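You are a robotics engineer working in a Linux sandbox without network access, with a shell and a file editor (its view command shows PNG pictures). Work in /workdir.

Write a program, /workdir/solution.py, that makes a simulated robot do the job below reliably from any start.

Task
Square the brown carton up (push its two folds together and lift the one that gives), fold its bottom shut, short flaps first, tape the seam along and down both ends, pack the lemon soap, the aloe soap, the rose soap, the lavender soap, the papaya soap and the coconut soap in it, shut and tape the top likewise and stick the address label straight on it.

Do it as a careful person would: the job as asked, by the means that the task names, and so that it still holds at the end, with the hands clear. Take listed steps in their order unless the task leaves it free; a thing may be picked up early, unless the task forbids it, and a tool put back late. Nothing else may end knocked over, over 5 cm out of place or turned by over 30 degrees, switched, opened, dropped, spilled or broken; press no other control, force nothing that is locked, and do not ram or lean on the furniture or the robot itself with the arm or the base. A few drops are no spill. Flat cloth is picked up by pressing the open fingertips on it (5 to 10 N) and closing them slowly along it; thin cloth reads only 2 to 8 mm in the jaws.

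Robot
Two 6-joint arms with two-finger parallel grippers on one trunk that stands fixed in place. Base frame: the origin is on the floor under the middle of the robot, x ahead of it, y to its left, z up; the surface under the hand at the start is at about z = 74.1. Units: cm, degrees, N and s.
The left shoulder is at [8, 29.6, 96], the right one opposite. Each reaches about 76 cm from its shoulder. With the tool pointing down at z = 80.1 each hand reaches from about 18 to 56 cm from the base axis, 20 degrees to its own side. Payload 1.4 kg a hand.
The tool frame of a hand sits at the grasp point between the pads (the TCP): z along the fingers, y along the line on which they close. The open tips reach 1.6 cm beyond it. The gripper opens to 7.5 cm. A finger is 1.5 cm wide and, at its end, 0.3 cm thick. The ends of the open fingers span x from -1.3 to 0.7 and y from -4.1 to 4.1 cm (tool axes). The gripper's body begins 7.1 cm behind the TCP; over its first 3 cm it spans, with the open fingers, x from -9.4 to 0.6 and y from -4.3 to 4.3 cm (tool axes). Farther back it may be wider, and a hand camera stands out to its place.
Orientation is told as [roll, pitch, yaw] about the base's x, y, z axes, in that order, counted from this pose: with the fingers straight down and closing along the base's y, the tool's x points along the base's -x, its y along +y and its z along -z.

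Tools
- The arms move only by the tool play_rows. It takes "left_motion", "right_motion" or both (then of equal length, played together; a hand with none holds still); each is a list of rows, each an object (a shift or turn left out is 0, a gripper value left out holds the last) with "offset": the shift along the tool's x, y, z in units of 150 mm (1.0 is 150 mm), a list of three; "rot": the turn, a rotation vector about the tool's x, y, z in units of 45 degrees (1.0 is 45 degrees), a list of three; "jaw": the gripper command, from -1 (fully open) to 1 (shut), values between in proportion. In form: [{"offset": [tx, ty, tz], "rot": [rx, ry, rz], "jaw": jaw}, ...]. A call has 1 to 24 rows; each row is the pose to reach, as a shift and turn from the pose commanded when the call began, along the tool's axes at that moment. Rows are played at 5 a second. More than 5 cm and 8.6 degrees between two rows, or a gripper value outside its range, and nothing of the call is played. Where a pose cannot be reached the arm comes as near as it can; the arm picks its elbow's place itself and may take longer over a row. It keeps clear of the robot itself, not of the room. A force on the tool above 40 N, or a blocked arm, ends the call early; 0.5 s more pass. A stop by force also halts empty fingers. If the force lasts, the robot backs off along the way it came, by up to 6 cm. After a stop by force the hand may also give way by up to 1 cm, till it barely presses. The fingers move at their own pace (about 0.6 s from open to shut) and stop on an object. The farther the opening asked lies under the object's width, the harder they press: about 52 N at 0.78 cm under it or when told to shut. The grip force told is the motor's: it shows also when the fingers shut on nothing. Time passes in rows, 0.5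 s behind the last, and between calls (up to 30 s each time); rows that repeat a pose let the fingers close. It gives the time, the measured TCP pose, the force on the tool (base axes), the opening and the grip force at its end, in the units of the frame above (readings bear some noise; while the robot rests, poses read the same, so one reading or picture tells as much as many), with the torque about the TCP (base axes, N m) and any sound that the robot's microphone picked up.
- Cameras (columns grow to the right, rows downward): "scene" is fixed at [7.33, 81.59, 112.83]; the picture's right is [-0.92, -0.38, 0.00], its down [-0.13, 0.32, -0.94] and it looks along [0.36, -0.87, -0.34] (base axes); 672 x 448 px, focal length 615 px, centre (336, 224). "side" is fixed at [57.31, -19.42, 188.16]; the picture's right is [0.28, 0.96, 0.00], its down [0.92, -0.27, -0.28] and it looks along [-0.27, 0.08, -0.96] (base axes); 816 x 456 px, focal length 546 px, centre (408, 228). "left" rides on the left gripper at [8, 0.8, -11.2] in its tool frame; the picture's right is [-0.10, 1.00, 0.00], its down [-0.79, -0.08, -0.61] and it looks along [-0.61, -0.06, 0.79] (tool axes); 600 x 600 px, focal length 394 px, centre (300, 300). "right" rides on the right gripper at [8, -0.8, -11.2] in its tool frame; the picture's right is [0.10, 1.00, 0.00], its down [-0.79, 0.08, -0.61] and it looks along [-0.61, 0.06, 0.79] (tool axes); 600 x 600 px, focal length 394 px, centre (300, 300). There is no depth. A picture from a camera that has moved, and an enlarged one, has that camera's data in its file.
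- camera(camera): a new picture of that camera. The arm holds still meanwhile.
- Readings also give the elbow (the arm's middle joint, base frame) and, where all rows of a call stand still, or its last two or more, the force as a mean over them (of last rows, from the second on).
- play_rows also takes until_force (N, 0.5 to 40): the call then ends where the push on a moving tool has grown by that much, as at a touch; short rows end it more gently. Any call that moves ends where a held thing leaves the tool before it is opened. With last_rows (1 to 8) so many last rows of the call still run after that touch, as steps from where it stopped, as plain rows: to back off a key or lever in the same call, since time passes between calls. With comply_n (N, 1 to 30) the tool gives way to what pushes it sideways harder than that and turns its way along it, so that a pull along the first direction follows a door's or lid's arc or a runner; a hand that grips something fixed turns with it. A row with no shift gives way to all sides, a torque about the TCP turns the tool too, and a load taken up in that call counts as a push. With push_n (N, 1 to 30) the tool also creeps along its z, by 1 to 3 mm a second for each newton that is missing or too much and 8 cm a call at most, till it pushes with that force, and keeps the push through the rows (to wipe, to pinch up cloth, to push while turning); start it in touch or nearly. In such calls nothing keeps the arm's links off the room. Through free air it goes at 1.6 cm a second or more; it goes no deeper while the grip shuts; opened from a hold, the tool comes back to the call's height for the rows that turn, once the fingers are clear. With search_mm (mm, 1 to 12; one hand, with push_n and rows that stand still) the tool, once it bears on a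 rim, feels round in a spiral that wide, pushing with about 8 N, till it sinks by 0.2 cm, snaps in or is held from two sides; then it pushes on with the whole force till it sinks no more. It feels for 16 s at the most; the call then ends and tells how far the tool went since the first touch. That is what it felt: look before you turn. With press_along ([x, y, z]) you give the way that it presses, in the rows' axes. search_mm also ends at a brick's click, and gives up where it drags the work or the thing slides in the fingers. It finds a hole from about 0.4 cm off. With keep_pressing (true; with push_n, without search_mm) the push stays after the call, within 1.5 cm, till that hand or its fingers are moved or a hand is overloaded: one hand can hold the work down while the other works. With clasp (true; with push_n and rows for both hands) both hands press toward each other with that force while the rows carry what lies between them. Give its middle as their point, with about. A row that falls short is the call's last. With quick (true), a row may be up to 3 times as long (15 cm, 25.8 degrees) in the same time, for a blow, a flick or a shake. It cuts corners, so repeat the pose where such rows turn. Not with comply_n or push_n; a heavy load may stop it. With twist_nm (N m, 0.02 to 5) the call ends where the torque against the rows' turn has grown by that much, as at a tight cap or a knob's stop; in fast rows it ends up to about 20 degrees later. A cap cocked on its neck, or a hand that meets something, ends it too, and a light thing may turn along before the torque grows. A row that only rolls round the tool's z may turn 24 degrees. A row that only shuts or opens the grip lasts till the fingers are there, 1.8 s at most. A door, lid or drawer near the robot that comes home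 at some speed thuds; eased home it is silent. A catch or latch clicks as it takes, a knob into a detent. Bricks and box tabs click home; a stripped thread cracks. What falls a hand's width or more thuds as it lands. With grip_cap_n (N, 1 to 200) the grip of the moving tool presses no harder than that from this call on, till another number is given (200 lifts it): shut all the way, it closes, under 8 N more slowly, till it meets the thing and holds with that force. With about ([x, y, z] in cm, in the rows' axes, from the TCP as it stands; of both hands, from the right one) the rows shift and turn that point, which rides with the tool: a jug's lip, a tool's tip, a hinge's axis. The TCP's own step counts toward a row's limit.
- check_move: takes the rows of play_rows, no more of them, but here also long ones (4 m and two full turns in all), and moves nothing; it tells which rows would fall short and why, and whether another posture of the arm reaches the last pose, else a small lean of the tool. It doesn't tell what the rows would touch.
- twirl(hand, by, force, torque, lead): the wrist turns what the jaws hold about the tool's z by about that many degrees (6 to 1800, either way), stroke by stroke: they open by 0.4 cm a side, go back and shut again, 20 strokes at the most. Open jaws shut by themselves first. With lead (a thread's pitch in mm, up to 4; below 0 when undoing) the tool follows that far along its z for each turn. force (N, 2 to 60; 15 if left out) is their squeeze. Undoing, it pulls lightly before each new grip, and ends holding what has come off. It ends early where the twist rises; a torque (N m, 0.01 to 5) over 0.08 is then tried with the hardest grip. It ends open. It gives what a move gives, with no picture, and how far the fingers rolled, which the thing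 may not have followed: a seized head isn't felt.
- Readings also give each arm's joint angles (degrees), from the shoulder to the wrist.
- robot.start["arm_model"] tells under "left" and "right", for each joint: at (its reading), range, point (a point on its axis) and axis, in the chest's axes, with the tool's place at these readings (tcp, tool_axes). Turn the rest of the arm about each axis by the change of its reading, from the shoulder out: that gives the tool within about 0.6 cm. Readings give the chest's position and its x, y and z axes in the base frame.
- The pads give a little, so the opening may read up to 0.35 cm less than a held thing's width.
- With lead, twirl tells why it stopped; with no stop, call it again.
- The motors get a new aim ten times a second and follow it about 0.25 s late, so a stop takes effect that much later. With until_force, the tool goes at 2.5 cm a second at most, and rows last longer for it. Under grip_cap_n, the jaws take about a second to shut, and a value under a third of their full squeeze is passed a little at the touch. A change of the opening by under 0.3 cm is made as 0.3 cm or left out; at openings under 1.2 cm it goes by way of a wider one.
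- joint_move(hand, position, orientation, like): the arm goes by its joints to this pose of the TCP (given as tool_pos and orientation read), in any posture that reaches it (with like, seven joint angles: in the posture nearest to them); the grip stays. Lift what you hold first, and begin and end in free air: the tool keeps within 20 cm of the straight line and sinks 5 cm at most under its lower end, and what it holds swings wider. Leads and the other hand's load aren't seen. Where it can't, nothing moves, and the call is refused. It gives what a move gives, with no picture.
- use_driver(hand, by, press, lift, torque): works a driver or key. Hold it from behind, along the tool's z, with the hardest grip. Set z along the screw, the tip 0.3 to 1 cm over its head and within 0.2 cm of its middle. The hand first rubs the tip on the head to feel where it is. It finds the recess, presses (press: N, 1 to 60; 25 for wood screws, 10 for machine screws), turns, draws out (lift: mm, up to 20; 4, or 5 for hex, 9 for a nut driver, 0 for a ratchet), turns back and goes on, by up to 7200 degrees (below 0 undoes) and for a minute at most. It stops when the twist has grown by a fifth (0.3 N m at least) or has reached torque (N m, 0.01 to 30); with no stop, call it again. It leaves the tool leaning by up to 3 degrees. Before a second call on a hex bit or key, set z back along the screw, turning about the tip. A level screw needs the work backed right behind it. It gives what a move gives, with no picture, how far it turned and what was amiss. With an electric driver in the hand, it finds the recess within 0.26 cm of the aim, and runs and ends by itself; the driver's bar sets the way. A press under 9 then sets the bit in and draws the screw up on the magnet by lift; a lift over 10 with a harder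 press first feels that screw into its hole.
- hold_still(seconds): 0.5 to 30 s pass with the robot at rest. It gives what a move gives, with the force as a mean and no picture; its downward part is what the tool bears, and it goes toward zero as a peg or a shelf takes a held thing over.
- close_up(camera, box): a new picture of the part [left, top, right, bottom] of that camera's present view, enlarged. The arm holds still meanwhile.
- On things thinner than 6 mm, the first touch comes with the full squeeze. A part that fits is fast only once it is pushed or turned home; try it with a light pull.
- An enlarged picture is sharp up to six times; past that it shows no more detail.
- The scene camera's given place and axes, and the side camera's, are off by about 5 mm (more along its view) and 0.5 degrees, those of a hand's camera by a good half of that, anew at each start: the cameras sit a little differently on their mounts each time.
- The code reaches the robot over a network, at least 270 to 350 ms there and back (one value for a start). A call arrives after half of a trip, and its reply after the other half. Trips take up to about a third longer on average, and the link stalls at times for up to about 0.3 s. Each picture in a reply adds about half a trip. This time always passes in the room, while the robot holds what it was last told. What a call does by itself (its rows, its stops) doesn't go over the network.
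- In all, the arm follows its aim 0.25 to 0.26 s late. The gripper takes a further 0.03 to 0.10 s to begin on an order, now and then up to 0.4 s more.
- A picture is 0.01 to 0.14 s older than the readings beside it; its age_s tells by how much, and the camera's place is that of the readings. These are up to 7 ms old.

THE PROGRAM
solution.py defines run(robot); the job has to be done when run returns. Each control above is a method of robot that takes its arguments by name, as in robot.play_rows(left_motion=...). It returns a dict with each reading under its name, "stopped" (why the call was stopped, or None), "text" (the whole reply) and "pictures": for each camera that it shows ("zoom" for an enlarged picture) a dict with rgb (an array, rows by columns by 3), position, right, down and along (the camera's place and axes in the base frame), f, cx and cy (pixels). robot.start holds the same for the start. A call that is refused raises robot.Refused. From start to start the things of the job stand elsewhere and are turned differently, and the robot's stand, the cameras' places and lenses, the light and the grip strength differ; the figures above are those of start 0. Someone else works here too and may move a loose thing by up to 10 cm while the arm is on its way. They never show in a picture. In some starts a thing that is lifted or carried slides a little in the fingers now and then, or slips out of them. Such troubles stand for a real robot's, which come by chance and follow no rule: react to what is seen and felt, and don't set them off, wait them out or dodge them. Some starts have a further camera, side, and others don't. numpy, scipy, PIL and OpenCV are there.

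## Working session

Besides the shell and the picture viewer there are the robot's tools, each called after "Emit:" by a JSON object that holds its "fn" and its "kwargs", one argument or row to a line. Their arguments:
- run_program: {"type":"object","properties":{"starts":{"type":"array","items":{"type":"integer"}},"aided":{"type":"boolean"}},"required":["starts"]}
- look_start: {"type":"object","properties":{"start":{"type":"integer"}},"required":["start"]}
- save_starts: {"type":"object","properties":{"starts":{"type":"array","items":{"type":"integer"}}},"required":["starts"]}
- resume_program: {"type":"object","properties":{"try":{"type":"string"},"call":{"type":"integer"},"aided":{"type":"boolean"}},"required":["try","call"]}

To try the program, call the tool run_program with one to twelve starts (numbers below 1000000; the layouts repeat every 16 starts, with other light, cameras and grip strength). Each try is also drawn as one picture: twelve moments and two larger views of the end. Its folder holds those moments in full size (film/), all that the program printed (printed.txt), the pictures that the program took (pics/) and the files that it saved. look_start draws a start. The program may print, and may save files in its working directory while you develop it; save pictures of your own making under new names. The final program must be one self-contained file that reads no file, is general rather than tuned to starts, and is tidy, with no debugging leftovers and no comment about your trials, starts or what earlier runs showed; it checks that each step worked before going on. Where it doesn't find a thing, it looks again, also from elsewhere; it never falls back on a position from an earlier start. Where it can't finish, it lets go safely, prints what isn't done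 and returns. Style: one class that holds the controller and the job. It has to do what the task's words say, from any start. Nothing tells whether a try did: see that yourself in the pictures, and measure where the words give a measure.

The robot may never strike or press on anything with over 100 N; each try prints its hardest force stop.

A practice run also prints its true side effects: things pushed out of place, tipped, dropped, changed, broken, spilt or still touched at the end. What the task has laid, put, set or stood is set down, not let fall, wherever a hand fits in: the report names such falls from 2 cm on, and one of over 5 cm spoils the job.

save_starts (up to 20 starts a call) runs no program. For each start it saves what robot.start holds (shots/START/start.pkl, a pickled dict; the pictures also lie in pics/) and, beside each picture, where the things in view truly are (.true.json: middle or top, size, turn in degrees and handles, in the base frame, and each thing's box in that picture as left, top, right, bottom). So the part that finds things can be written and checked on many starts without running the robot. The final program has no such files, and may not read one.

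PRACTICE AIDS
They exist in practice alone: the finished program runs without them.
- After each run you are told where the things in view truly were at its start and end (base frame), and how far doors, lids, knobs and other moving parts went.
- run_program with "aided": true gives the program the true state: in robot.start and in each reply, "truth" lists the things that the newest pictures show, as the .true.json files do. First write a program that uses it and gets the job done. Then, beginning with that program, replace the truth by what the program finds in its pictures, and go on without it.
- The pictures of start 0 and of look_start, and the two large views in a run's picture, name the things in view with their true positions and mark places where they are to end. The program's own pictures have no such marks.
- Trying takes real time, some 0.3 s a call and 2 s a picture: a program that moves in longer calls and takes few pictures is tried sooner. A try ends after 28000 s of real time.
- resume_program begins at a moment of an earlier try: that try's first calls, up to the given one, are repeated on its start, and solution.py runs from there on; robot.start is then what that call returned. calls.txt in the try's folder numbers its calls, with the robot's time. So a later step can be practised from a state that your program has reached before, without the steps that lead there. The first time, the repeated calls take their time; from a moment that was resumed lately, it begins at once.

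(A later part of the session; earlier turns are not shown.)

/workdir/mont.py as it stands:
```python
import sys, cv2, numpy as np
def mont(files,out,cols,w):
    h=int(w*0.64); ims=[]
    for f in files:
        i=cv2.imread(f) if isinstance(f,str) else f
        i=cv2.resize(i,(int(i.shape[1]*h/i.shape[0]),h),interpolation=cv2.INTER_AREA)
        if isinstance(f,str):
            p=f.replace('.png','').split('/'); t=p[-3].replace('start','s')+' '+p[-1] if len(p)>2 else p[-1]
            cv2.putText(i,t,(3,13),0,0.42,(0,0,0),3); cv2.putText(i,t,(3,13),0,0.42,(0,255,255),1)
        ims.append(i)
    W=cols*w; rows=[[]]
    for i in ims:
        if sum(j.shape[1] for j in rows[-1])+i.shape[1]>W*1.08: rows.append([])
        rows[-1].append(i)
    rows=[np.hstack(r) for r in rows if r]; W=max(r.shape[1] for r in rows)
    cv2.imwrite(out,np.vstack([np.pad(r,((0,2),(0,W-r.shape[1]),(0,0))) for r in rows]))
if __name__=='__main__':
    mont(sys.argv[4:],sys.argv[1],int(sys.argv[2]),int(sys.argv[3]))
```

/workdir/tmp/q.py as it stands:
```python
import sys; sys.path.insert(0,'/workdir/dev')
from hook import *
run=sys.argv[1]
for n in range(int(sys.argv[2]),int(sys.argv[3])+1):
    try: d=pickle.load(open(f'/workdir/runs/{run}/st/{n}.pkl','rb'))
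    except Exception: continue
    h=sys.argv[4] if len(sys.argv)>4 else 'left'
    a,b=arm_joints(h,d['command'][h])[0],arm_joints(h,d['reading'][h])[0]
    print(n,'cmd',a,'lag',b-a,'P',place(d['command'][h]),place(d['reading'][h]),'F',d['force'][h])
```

```bash
cd /workdir && python3 tmp/q.py 075_start44 330 330 right; python3 tmp/q.py 075_start44 340 345 right | cut -c1-150; grep -h "would meet the robot's body" runs/0[5-7]*/log.txt | sed -E 's/ +/ /g; s/e\[[^]]*\] F\[[^]]*\]//g; s/hand out of.*body;//' | cut -c1-110 | awk 'NR%5==1' | head; python3 mont.py tmp/m.png 2 800 runs/075_start44/pics/339_right.png $(ls runs/075_start44/pics/000_s*.png runs/075_start44/film/09* 2>/dev/null) 2>&1 | tail -1; ls runs/075_start44/pics | grep -E "^3[34].*png" | tr '\n' ' '
```

```text
330 cmd [-37.7 -14.2 138.4  54.8  55.9 -11.3] lag [-0.7  0.9  0.6 -1.2  2.4 -8.3] P [ 23.3 -32.5  91. ] [ 22.7 -33.8  89.9] F [ 0.  -0.8 -0.7]
340 cmd [-56.   -6.7 139.4  44.8  82.9  82.4] lag [ 0.5 -0.5 -0.5  0.4 -0.5  0.4] P [ 23.3 -44.2  86.7] [ 23.7 -44.2  87.1] F [0.4 1.  0.4]
341 cmd [-56.   -6.7 139.4  44.8  82.9  82.4] lag [ 0.5 -0.5 -0.5  0.4 -0.5  0.4] P [ 23.3 -44.2  86.7] [ 23.7 -44.2  87.1] F [0.4 1.  0.4]
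342 cmd [-58.3   1.  144.9  31.7  83.   80.4] lag [ 0.2 -0.5 -0.3  0.2 -0.3  0.3] P [ 22.6 -44.8  82.1] [ 22.9 -45.   82.4] F [ 1.3  1.  -0.6]
343 cmd [-58.5   1.5 145.2  31.5  83.2  80.1] lag [ 0.3 -0.5 -0.2  0.1 -0.3  0.6] P [ 22.4 -44.7  81.8] [ 22.7 -44.8  82. ] F [ 0.   0.5 -0.1]
344 cmd [-58.4   5.1 146.9  26.   83.2  80.2] lag [ 0.3 -2.5 -1.   3.1 -0.2  0.5] P [ 22.4 -44.7  80.1] [ 22.6 -44.8  81.2] F [0.7 0.2 3.6]
345 cmd [-58.6   7.3 147.7  23.   83.2  79.9] lag [ 0.4 -4.6 -1.8  6.1 -0.3  0.7] P [ 22.4 -44.8  79.1] [ 22.6 -44.8  81.2] F [ 0.1 -0.8  3. ]
31 -9 122 5.5 g-4.5@10 b5.0@14 right hand would fall short: row 9, 10, 11, 12, 13 (row 9: the arm would meet t
#346 t729 settle<steer |R [22.9 -43.1 81. ]  w5.5 right  short by 0.9 cm and 0.0 degrees) 
#371 t759 pick_up<take_gun |R [23. -43.1 81. ]  w5.5 right  short by 0.6 cm and 0.0 degrees) 
#405 t805 steer<pick_up |R [23. -43.2 81.1]  w5.5 right  short by 0.7 cm and 0.0 degrees) 
#427 t832 settle<steer |R [22.9 -43.2 80.9]  w5.5 right  short by 1.0 cm and 0.0 degrees) 
#448 t859 settle<steer |R [23.2 -43. 81. ]  w5.5 right  short by 0.9 cm and 0.0 degrees) 
#473 t890 pick_up<take_gun |R [22.8 -43.1 81. ]  w5.5 right  short by 0.6 cm and 0.0 degrees) 
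AttributeError: 'NoneType' object has no attribute 'shape'
330_zoom.png 331_zoom.png 334_right.png 335_left.png 336_zoom.png 337_zoom.png 348_zoom.png 
```

```bash
cd /workdir && wc -l src/*.py && ls
```

```text
  145 src/a_geometry.py
  128 src/b_arm.py
  121 src/c_things.py
  295 src/d_sight.py
  262 src/e_control.py
  172 src/f_look.py
  193 src/g_square.py
  152 src/h_flaps.py
  104 src/i_tape.py
   43 src/j_turn.py
   81 src/k_soaps.py
   68 src/l_label.py
  115 src/m_job.py
 1879 total
brief.sh
build.py
dev
dryall.sh
dsum.py
dsum.sh
ed.py
final.py
last.sh
lg.sh
mk.py
mont.py
pics
runs
shots
solution.py
src
start0
tmp
tr.sh
```

```bash
cd /workdir && cat src/a_geometry.py src/b_arm.py src/c_things.py
```

```text
"""Squares a carton up, tapes its bottom, packs six soaps, tapes its top and labels it.

Units are cm, degrees and N. Poses are 4 x 4 matrices in the base frame. The geometry
functions also take stacks of values, so that many candidate motions are rated at once.
"""
import re
from collections import Counter
from itertools import combinations
from types import SimpleNamespace

import cv2
import numpy as np
from scipy.optimize import least_squares
from scipy.spatial.transform import Rotation

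X, Y, Z = np.eye(3)
RANDOM = np.random.default_rng(0)


# Geometry

def vec(*values):
    return np.stack(np.broadcast_arrays(*values), -1).astype(float)


def norm(vectors):
    return np.linalg.norm(vectors, axis=-1)


def unit(vectors):
    return vectors / np.maximum(norm(vectors), 1e-12)[..., None]


def sind(angle):
    return np.sin(np.radians(angle))


def cosd(angle):
    return np.cos(np.radians(angle))


def atan2d(y, x):
    return np.degrees(np.arctan2(y, x))


def wrap(angle, period=360.0):
    return (angle + period / 2) % period - period / 2


def mix(a, b, share):
    return a + (b - a) * np.clip(share, 0, 1)


def from_rotvec(degrees):
    degrees = np.asarray(degrees, float)
    return Rotation.from_rotvec(np.radians(degrees).reshape(-1, 3)).as_matrix().reshape(degrees.shape + (3,))


def rotvec(matrix):
    turns = Rotation.from_matrix(matrix[..., :3, :3].reshape(-1, 3, 3)).as_rotvec()
    return np.degrees(turns).reshape(matrix.shape[:-2] + (3,))


def pose(position=(0, 0, 0), axes=np.eye(3)):
    position = np.asarray(position, float)
    matrix = np.zeros(np.broadcast_shapes(position.shape[:-1], axes.shape[:-2]) + (4, 4))
    matrix[..., :3, :3], matrix[..., :3, 3], matrix[..., 3, 3] = axes[..., :3, :3], position, 1
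    return matrix


def shift(x=0, y=0, z=0):
    return pose(vec(x, y, z))


def turn(x=0, y=0, z=0):
    """A turn by this rotation vector."""
    return pose(axes=from_rotvec(vec(x, y, z)))


def level(x, y, z, yaw):
    return shift(x, y, z) @ turn(z=yaw)


def place(matrix):
    return matrix[..., :3, 3]


def heading(matrix, axis=0):
    return atan2d(matrix[..., 1, axis], matrix[..., 0, axis])


def inverse(matrix):
    return np.linalg.inv(matrix)


def apply(matrix, points):
    return (matrix[..., :3, :3] @ np.asarray(points, float)[..., None])[..., 0] + place(matrix)


def blend(a, b, share):
    axes = a[:3, :3] @ from_rotvec(share * rotvec(inverse(a) @ b))
    return pose(place(a) + share * (place(b) - place(a)), axes)


def apart(a, b):
    """Distance and angle between two poses."""
    return norm(place(a) - place(b)), norm(rotvec(inverse(a) @ b))


def in_rows(ways, step, bend):
    """Divides equally long lists of poses alike, into rows of at most so many cm and degrees. Drops the first pose."""
    counts = np.max([np.divide(apart(way[:-1], way[1:]), [[step], [bend]]) for way in ways.values()], (0, 1)).astype(int) + 1
    return {name: np.array([blend(way[leg], way[leg + 1], (row + 1) / count) for leg, count in enumerate(counts) for row in range(count)])
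            for name, way in ways.items()}


def block(frame, xs, ys, zs):
    """A cuboid between these bounds of a frame, as its middle's pose and its half sizes."""
    bounds = np.array([xs, ys, zs], float)
    return frame @ pose(bounds.mean(1)), np.ptp(bounds, axis=1) / 2


def block_gaps(points, blocks):
    """Signed distance of each point of some point sets from the nearest block."""
    points = np.swapaxes(points, -1, -2).astype(np.float32)
    gaps = np.full(points.shape[:-2] + points.shape[-1:], 99, np.float32)
    for middle, half in blocks:
        back = inverse(middle).astype(np.float32)
        over = np.abs(back[..., :3, :3] @ points + back[..., :3, 3:]) - half[:, None].astype(np.float32)
        gaps = np.minimum(gaps, np.sqrt((np.maximum(over, 0) ** 2).sum(-2)) + np.minimum(over.max(-2), 0))
    return gaps


def search(cost, bounds, count=160, rounds=7):
    """Cross-entropy search. The cost takes one column of values for each pair of bounds."""
    low, high = np.array(bounds, float).T
    trials = RANDOM.uniform(low, high, (2 * count, len(low)))
    trials[0] = (low + high) / 2
    for _ in range(rounds):
        costs = cost(*trials.T[:, :, None])
        elite = trials[np.argsort(costs)[:count // 10]]
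        spread = elite.std(0) + (high - low) / 100
        trials = np.clip(RANDOM.normal(elite[RANDOM.integers(4, size=count)], 0.7 * spread), low, high)
        trials[:4] = elite[:4]
    return elite[0], costs.min()
# The arms

SIDE = {"left": 1.0, "right": -1.0}
OTHER = {"left": "right", "right": "left"}
DOWNWARD = turn(y=180)
JOINT_RANGE = np.array([[-148, 173], [-88, 118], [2, 175], [-88, 88], [2, 178], [-118, 118]], float)
JOINT_STIFFNESS = vec(80, 80, 80, 10, 10, 10)
UPPER_ARM, FOREARM, FOREARM_BEND, WRIST_LINK = 26.4, 25.22, 13.76, 7.4
KNUCKLE = vec(-4.4, 0, -16.63)
TIP = vec(-0.3, 0, 1.6)
WIDE_OPEN = 7.5
NO_LOAD = SimpleNamespace(name=None, width=0, balls=np.zeros((0, 4)), weight=0, centre=TIP)
FINGER_BALLS = np.array([
    [0.1, 0.2, 1.1, 0.5], [-1, 0.2, 1.1, 0.5], [0, 0.4, -0.5, 0.6], [-2.2, 0.4, -0.5, 0.6],
    [-0.2, 0.7, -2.1, 0.8], [-3.3, 0.7, -2.1, 0.8], [-0.4, 0.9, -3.8, 1], [-2.8, 0.9, -3.8, 1],
    [-5.1, 0.9, -3.8, 1], [-0.7, 1.2, -5.8, 1.3], [-4.2, 1.2, -5.8, 1.3], [-7.8, 1.2, -5.8, 1.3]])
PALM_BALLS = np.array(
    [[x, y, -8.8, 2.1] for x in (-1.1, -4.4, -7.7) for y in (-2.6, 2.6)]
    + [[-1.1, 0, -8.8, 2], [-7.7, 0, -10, 2.3], [-4.4, 0, -12.5, 3.2], [-4.4, 0, -16.6, 3.4]]
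    + [[x, 0, -12.8, 0.9] for x in (1, 2.7, 4.4, 6.1)] + [[8.9, 0, -12.3, 2]])
SURVEY_POSTURES = np.array([
    [25, 15, 85, 65, 45, 100], [60, -30, 100, 70, 85, 90], [25, -5, 120, 65, 110, 100], [45, -35, 125, 40, 105, 20],
    [20, -35, 120, 70, 90, 0], [-15, 15, 120, 70, 40, -10], [-45, -5, 115, 75, 60, -95], [40, 20, 105, 65, 130, -75],
    [70, -35, 110, 70, 130, -90], [65, -15, 85, 70, 120, -95], [10, -5, 105, 75, 135, -95], [-15, 5, 95, 65, 120, -90],
    [-5, -25, 110, 70, 125, -90]], float)


def arm_joints(hand, tool):
    """Joint angles for a tool pose, and the degrees left to the nearest stop."""
    side = SIDE[hand]
    x, y, z = np.moveaxis(apply(tool, KNUCKLE) - vec(6, 30 * side, 96), -1, 0)
    local = turn(z=-atan2d(y, x)) @ tool @ DOWNWARD
    pitch = atan2d(local[..., 0, 2], local[..., 2, 2])
    roll = -np.degrees(np.arcsin(np.clip(local[..., 1, 2], -1, 1)))
    spin = atan2d(local[..., 1, 0], local[..., 1, 1])
    out, up = np.hypot(x, y) - 2 + WRIST_LINK * sind(pitch), z + WRIST_LINK * cosd(pitch)
    stretch = (out**2 + up**2 - UPPER_ARM**2 - FOREARM**2) / (2 * UPPER_ARM * FOREARM)
    bend = np.degrees(np.arccos(np.clip(stretch, -1, 0.98)))
    q2 = atan2d(out, up) - atan2d(FOREARM * sind(bend), UPPER_ARM + FOREARM * cosd(bend))
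    q3 = bend + FOREARM_BEND
    joints = vec(-side * atan2d(y, x), q2, q3, wrap(pitch + 180 - q2 - q3), 90 + side * roll, side * spin)
    return joints, np.minimum(joint_margin(joints), (0.925 - stretch) * 90)


def outward(hand, point):
    return atan2d(point[1] - 30 * SIDE[hand], point[0] - 6)


def joint_margin(joints):
    return np.minimum(joints - JOINT_RANGE[:, 0], JOINT_RANGE[:, 1] - joints).min(-1)


def arm_chain(hand, joints):
    """The tool pose, and points along the upper arm, the forearm and the wrist."""
    side = SIDE[hand]
    q1, q2, q3, q4, q5, q6 = np.moveaxis(joints, -1, 0)

    def along(angle):
        return vec(sind(angle) * cosd(q1), -side * sind(angle) * sind(q1), cosd(angle))

    shoulder = vec(6, 30 * side, 96) + 2 * along(90)
    wrist = shoulder + UPPER_ARM * along(q2) + FOREARM * along(q2 + q3 - FOREARM_BEND)
    knuckle = wrist + WRIST_LINK * along(q2 + q3 + q4)
    axes = turn(z=-side * q1) @ turn(y=q2 + q3 + q4 - 180) @ turn(x=side * (q5 - 90)) @ turn(z=side * q6)
    links = [shoulder + length * along(q2) for length in (13, 20, 26)]
    links += [wrist - length * along(q2 + q3) for length in (0, 4, 8, 12, 16, 21)]
    links.append(knuckle + 6 * along(q2 + q3 + q4 - 90))
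    return pose(knuckle, axes @ DOWNWARD) @ pose(-KNUCKLE), np.stack(links, -2)


def arm_balls(hand, joints, opening, load):
    """Centres and radii of balls that cover an arm, with their distances from the fingertips."""
    tool, links = arm_chain(hand, joints)
    finger = FINGER_BALLS + vec(0, opening / 2, 0, 0)
    balls = np.r_[finger, finger * vec(1, -1, 1, 1), PALM_BALLS, load]
    centres = balls[:, :3] @ np.swapaxes(tool[..., :3, :3], -1, -2) + place(tool)[..., None, :]
    count = links.shape[-2]
    return (np.concatenate([centres, links], -2), np.r_[balls[:, 3], [3.8] * count],
            np.r_[np.abs(balls[:, 2] - TIP[2]), [20] * count])


def pressing(hand, tool, force, point=TIP):
    """The command under which the soft arm, held at this pose, exerts a force at a point of the tool."""
    joints = arm_joints(hand, tool)[0]
    here = apply(arm_chain(hand, joints)[0], point)
    nudged = apply(arm_chain(hand, joints[..., None, :] + 0.01 * np.eye(6))[0], point)
    levers = (nudged - here[..., None, :]) / 100 / np.radians(0.01)
    torques = (levers * np.asarray(force, float)[..., None, :]).sum(-1)
    return arm_chain(hand, joints + np.degrees(torques / JOINT_STIFFNESS))[0]


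def fingertip(point, lean_x, lean_y, yaw):
    """The tool pose with the fingertips at a point, pointing down and leaning toward +x and +y."""
    return pose(point, turn(lean_y, -lean_x) @ turn(z=yaw) @ DOWNWARD) @ pose(-TIP)


# The errors of a camera are 18 numbers: shift and turn of its mount, then, if it rides on an arm,
# the offsets of the six joints, and shift and turn of the arm's foot.

ERROR_SIZES = np.r_[0.15, 0.15, 0.5, 0.2, 0.2, 0.2, 0.3, 0.3, 0.3, 2.5, 2.5, 2.5, 0.8, 0.5, 0.4, 0.3, 0.8, 0.3]
JOINT_PLAY = vec(0.16, 0.07, 0.07, 0.1, 0.1, 0.1)
JOINT_SAG = vec(0, 0.25, 0.25, 1.1, 1.9, 0) / 30


def nudge(values):
    return pose(values[..., :3], from_rotvec(values[..., 3:6]))


def arm_errors(hand, joints, errors):
    """By how much the joints truly stand off their readings, and how the whole arm is displaced."""
    heights = apply(arm_chain(hand, joints[..., None, :] + 0.01 * np.eye(7, 6))[0], (-3, 0, -10))[..., 2]
    levers = (heights[..., :6] - heights[..., 6:]) / np.radians(0.01)
    foot = shift(6, 30 * SIDE[hand], 96)
    return errors[..., 6:12] - JOINT_SAG * levers, foot @ nudge(errors[..., 12:]) @ inverse(foot)


def true_tool(hand, tool, errors):
    """Where a tool truly is that the robot reads at this pose."""
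    joints = arm_joints(hand, tool)[0]
    offsets, displaced = arm_errors(hand, joints, errors)
    return displaced @ arm_chain(hand, joints + offsets)[0]


def told_tool(hand, tool, errors):
    """What to command, short of the joints' stops, so that a tool truly gets to this pose."""
    offsets, displaced = arm_errors(hand, arm_joints(hand, tool)[0], errors)
    joints = arm_joints(hand, inverse(displaced) @ tool)[0] - offsets
    return arm_chain(hand, np.clip(joints, JOINT_RANGE[:, 0] + 1, JOINT_RANGE[:, 1] - 1))[0]
# The things. The carton's frame lies in its middle: x along the long walls, z toward the top.

LENGTH, WIDTH, HALF_HEIGHT, FLAP, BOARD = 22.0, 16.0, 5.1, 8.0, 0.36
FRONT, LEFT, BACK, RIGHT = range(4)
LONG, SHORT = (BACK, FRONT), (RIGHT, LEFT)
BOTTOM, TOP = range(2)
ROBOT_BLOCKS = [block(pose(), (-10, 14), (-42, 42), (84.5, 89.5)), block(pose(), (-2.5, 2.5), (-2.5, 2.5), (89, 200))]


def wall_frame(wall, shear=90):
    """A frame in the middle of a wall's inner face: x along it, y into the carton."""
    x, y, yaw = ((WIDTH / 2 * cosd(shear), -WIDTH / 2 * sind(shear), 0), (LENGTH / 2, 0, 180 - shear))[wall % 2]
    return turn(z=180 * (wall // 2)) @ shift(x, y) @ turn(z=yaw)


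def flap_frame(wall, end, angle, shear=90):
    """A frame on a flap's crease: x along it, y toward the flap's inner side, z to its free edge."""
    crease = HALF_HEIGHT - BOARD * (wall % 2)
    return wall_frame(wall, shear) @ turn(y=180 * (end == BOTTOM)) @ shift(z=crease) @ turn(x=-angle)


def half_span(wall):
    return (LENGTH, WIDTH)[wall % 2] / 2


def pinch(along, lean, flip):
    """A tool pose on a flap's free edge, in the flap's frame."""
    return shift(along, -BOARD / 2, FLAP - 2) @ turn(y=180 + lean) @ turn(z=180 * (flip > 0))


def lying(ground, shear):
    """The carton's pose when its front wall lies on a frame's origin, with the top flaps toward that frame's x."""
    return ground @ pose((0, 0, BOARD), np.c_[Y, Z, X]) @ inverse(wall_frame(FRONT, shear))


def carton_blocks(carton, shear, flaps):
    """The walls by their number, and the flaps by end and wall."""
    blocks = {}
    for wall in range(4):
        half = half_span(wall)
        blocks[wall] = block(carton @ wall_frame(wall, shear), (-half, half), (-BOARD, 0), (-HALF_HEIGHT, HALF_HEIGHT))
        for end in (BOTTOM, TOP):
            frame = carton @ flap_frame(wall, end, flaps[end][wall], shear)
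            blocks[end, wall] = block(frame, (BOARD - half, half - BOARD), (-BOARD, 0), (0, FLAP))
    return blocks


# The gun's frame lies in its handle: x toward the roller, z up as it lies on its side.

ROLL, ROLLER, ROLLER_RADIUS, HANDLE_WIDTH, GUN_WEIGHT = vec(12.5, 2.5, 0), vec(23.3, -3.25, 0), 1.25, 2.2, 4.3
GUN_BALLS = np.array([[*ROLL + 3 * vec(cosd(angle), sind(angle), 0), 3] for angle in range(0, 360, 60)]
                     + [[-4.5, 0, 0, 1.8], [5, 0, 0, 1.8], [19, -1.5, 0, 2.5], [22.8, -2.6, -1.5, 1.4], [22.8, -2.6, 1.5, 1.4]])


def gun_grasp(lean):
    return shift(2.2, 0, -0.3) @ turn(y=180 - lean)


TAPING_GRASP = gun_grasp(6) @ turn(z=180)

# The roller's track: its place along the seam and above it, the handle's slope, and its force along and up.

END = LENGTH / 2 + BOARD + ROLLER_RADIUS
ONSET = [(-END - 2, -5, 110, 0, 0), (-END, -5, 110, 2, 0), (-END, -5, 110, 7, 0), (-END, -2.5, 110, 7, 1)]
OVER_THE_EDGE = [(-END, -1.8, 100, 5, 0.5), (-END, -0.8, 92, 3, 0.5), (-END + 0.4, 0.9, 90, 1.5, 0), (-END + 1.25, 1.25, 88, 0.5, -3),
                 (-END + 2.7, 1.25, 80, 0.5, -6), (-END + 5.2, 1.25, 72, 0.5, -6), (-END + 8, 1.25, 65, 0.5, -6)]
ALONG_THE_SEAM = [(0, 1.25, 55, 1, -6), (5, 1.25, 47, 1.5, -6), (END - 2.5, 1.25, 42, 1, -6), (END - 1.2, 1.25, 40, 1, -3)]
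PAST_THE_EDGE = [(END + 0.6, 0.3, 40, 0.5, -0.5), (END + 0.5, -1.5, 40, 0, -1)]
DOWN_THE_END = [(END, -1.8, 40, -7, -1), (END, -4.1, 40, -7, -2)]
CUTS = [(END + 0.7, -3.5, 60, -force, 0) for force in (7, 10, 13, 16, 20)]
LIFT_OFF = [(END + 3, -4, 62, 0, 0), (END + 3, 7, 70, 0, 0)]


def gun_shape(gun):
    """The handle, the core of the roll and the roller."""
    return [block(gun, (-6, 6.8), (-1.1, 1.1), (-1.6, 1.6)), block(gun @ pose(ROLL), (-3.8, 3.8), (-3.8, 3.8), (-2.4, 2.4)),
            block(gun @ pose(ROLLER), (-1, 1), (-1, 1), (-2.6, 2.6))]


def gun_blocks(gun):
    return [block(gun, (-6, 7), (-1.1, 1.1), (-3, 1.6)), block(gun, (7, 24.5), (-4.5, 8), (-3, 3))]


# The frames of the other things lie in their upper faces, that of the leaflet at its foot.

SOAPS = ("lemon", "aloe", "rose", "lavender", "papaya", "coconut")
SOAP_BALLS, SOAP_WEIGHT = np.array([[-1.8, 0, -1.5, 2.8], [1.8, 0, -1.5, 2.8]]), 1.0
LABEL_HALF = vec(5.7, 3.8, 0.05)
HANGING_LABEL = np.array([[-1, 0, -1.7, 4], [2.5, 0, -3.7, 4.5]])


def label_grip(along, up, pitch, aside):
    """The tool's pose, in the label's frame, as it holds the label's near end, and moved on from there."""
    return shift(along + 1.5 - LABEL_HALF[0], 0, up) @ turn(y=90 + pitch) @ turn(z=90) @ turn(y=-aside) @ pose(-TIP)


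def soap_shape(top, width):
    return [(top @ shift(z=-0.31 * width), np.multiply.outer(width, (0.772, 0.5, 0.31)))]


def board_shape(top, length, width):
    return [(top @ shift(z=-0.6), vec(length, width, 1.2) / 2)]


def label_shape(label):
    return [(label @ shift(z=-LABEL_HALF[2]), LABEL_HALF)]


def leaflet_shape(foot):
    return [block(foot @ turn(y=-60), (0, 30.1), (-21, 21), (-0.2, 0))]


def table_shape(edge):
    return [block(edge, (0, 60), (-48, 48), (-2, 0))]


def feeder_blocks(label):
    return [block(label, (-3.5, 8.6), (-5.9, 5.9), (-8.6, 0)), *label_shape(label)]


BULK = {"gun": gun_blocks, "label": feeder_blocks, "table edge": lambda edge: []}
```

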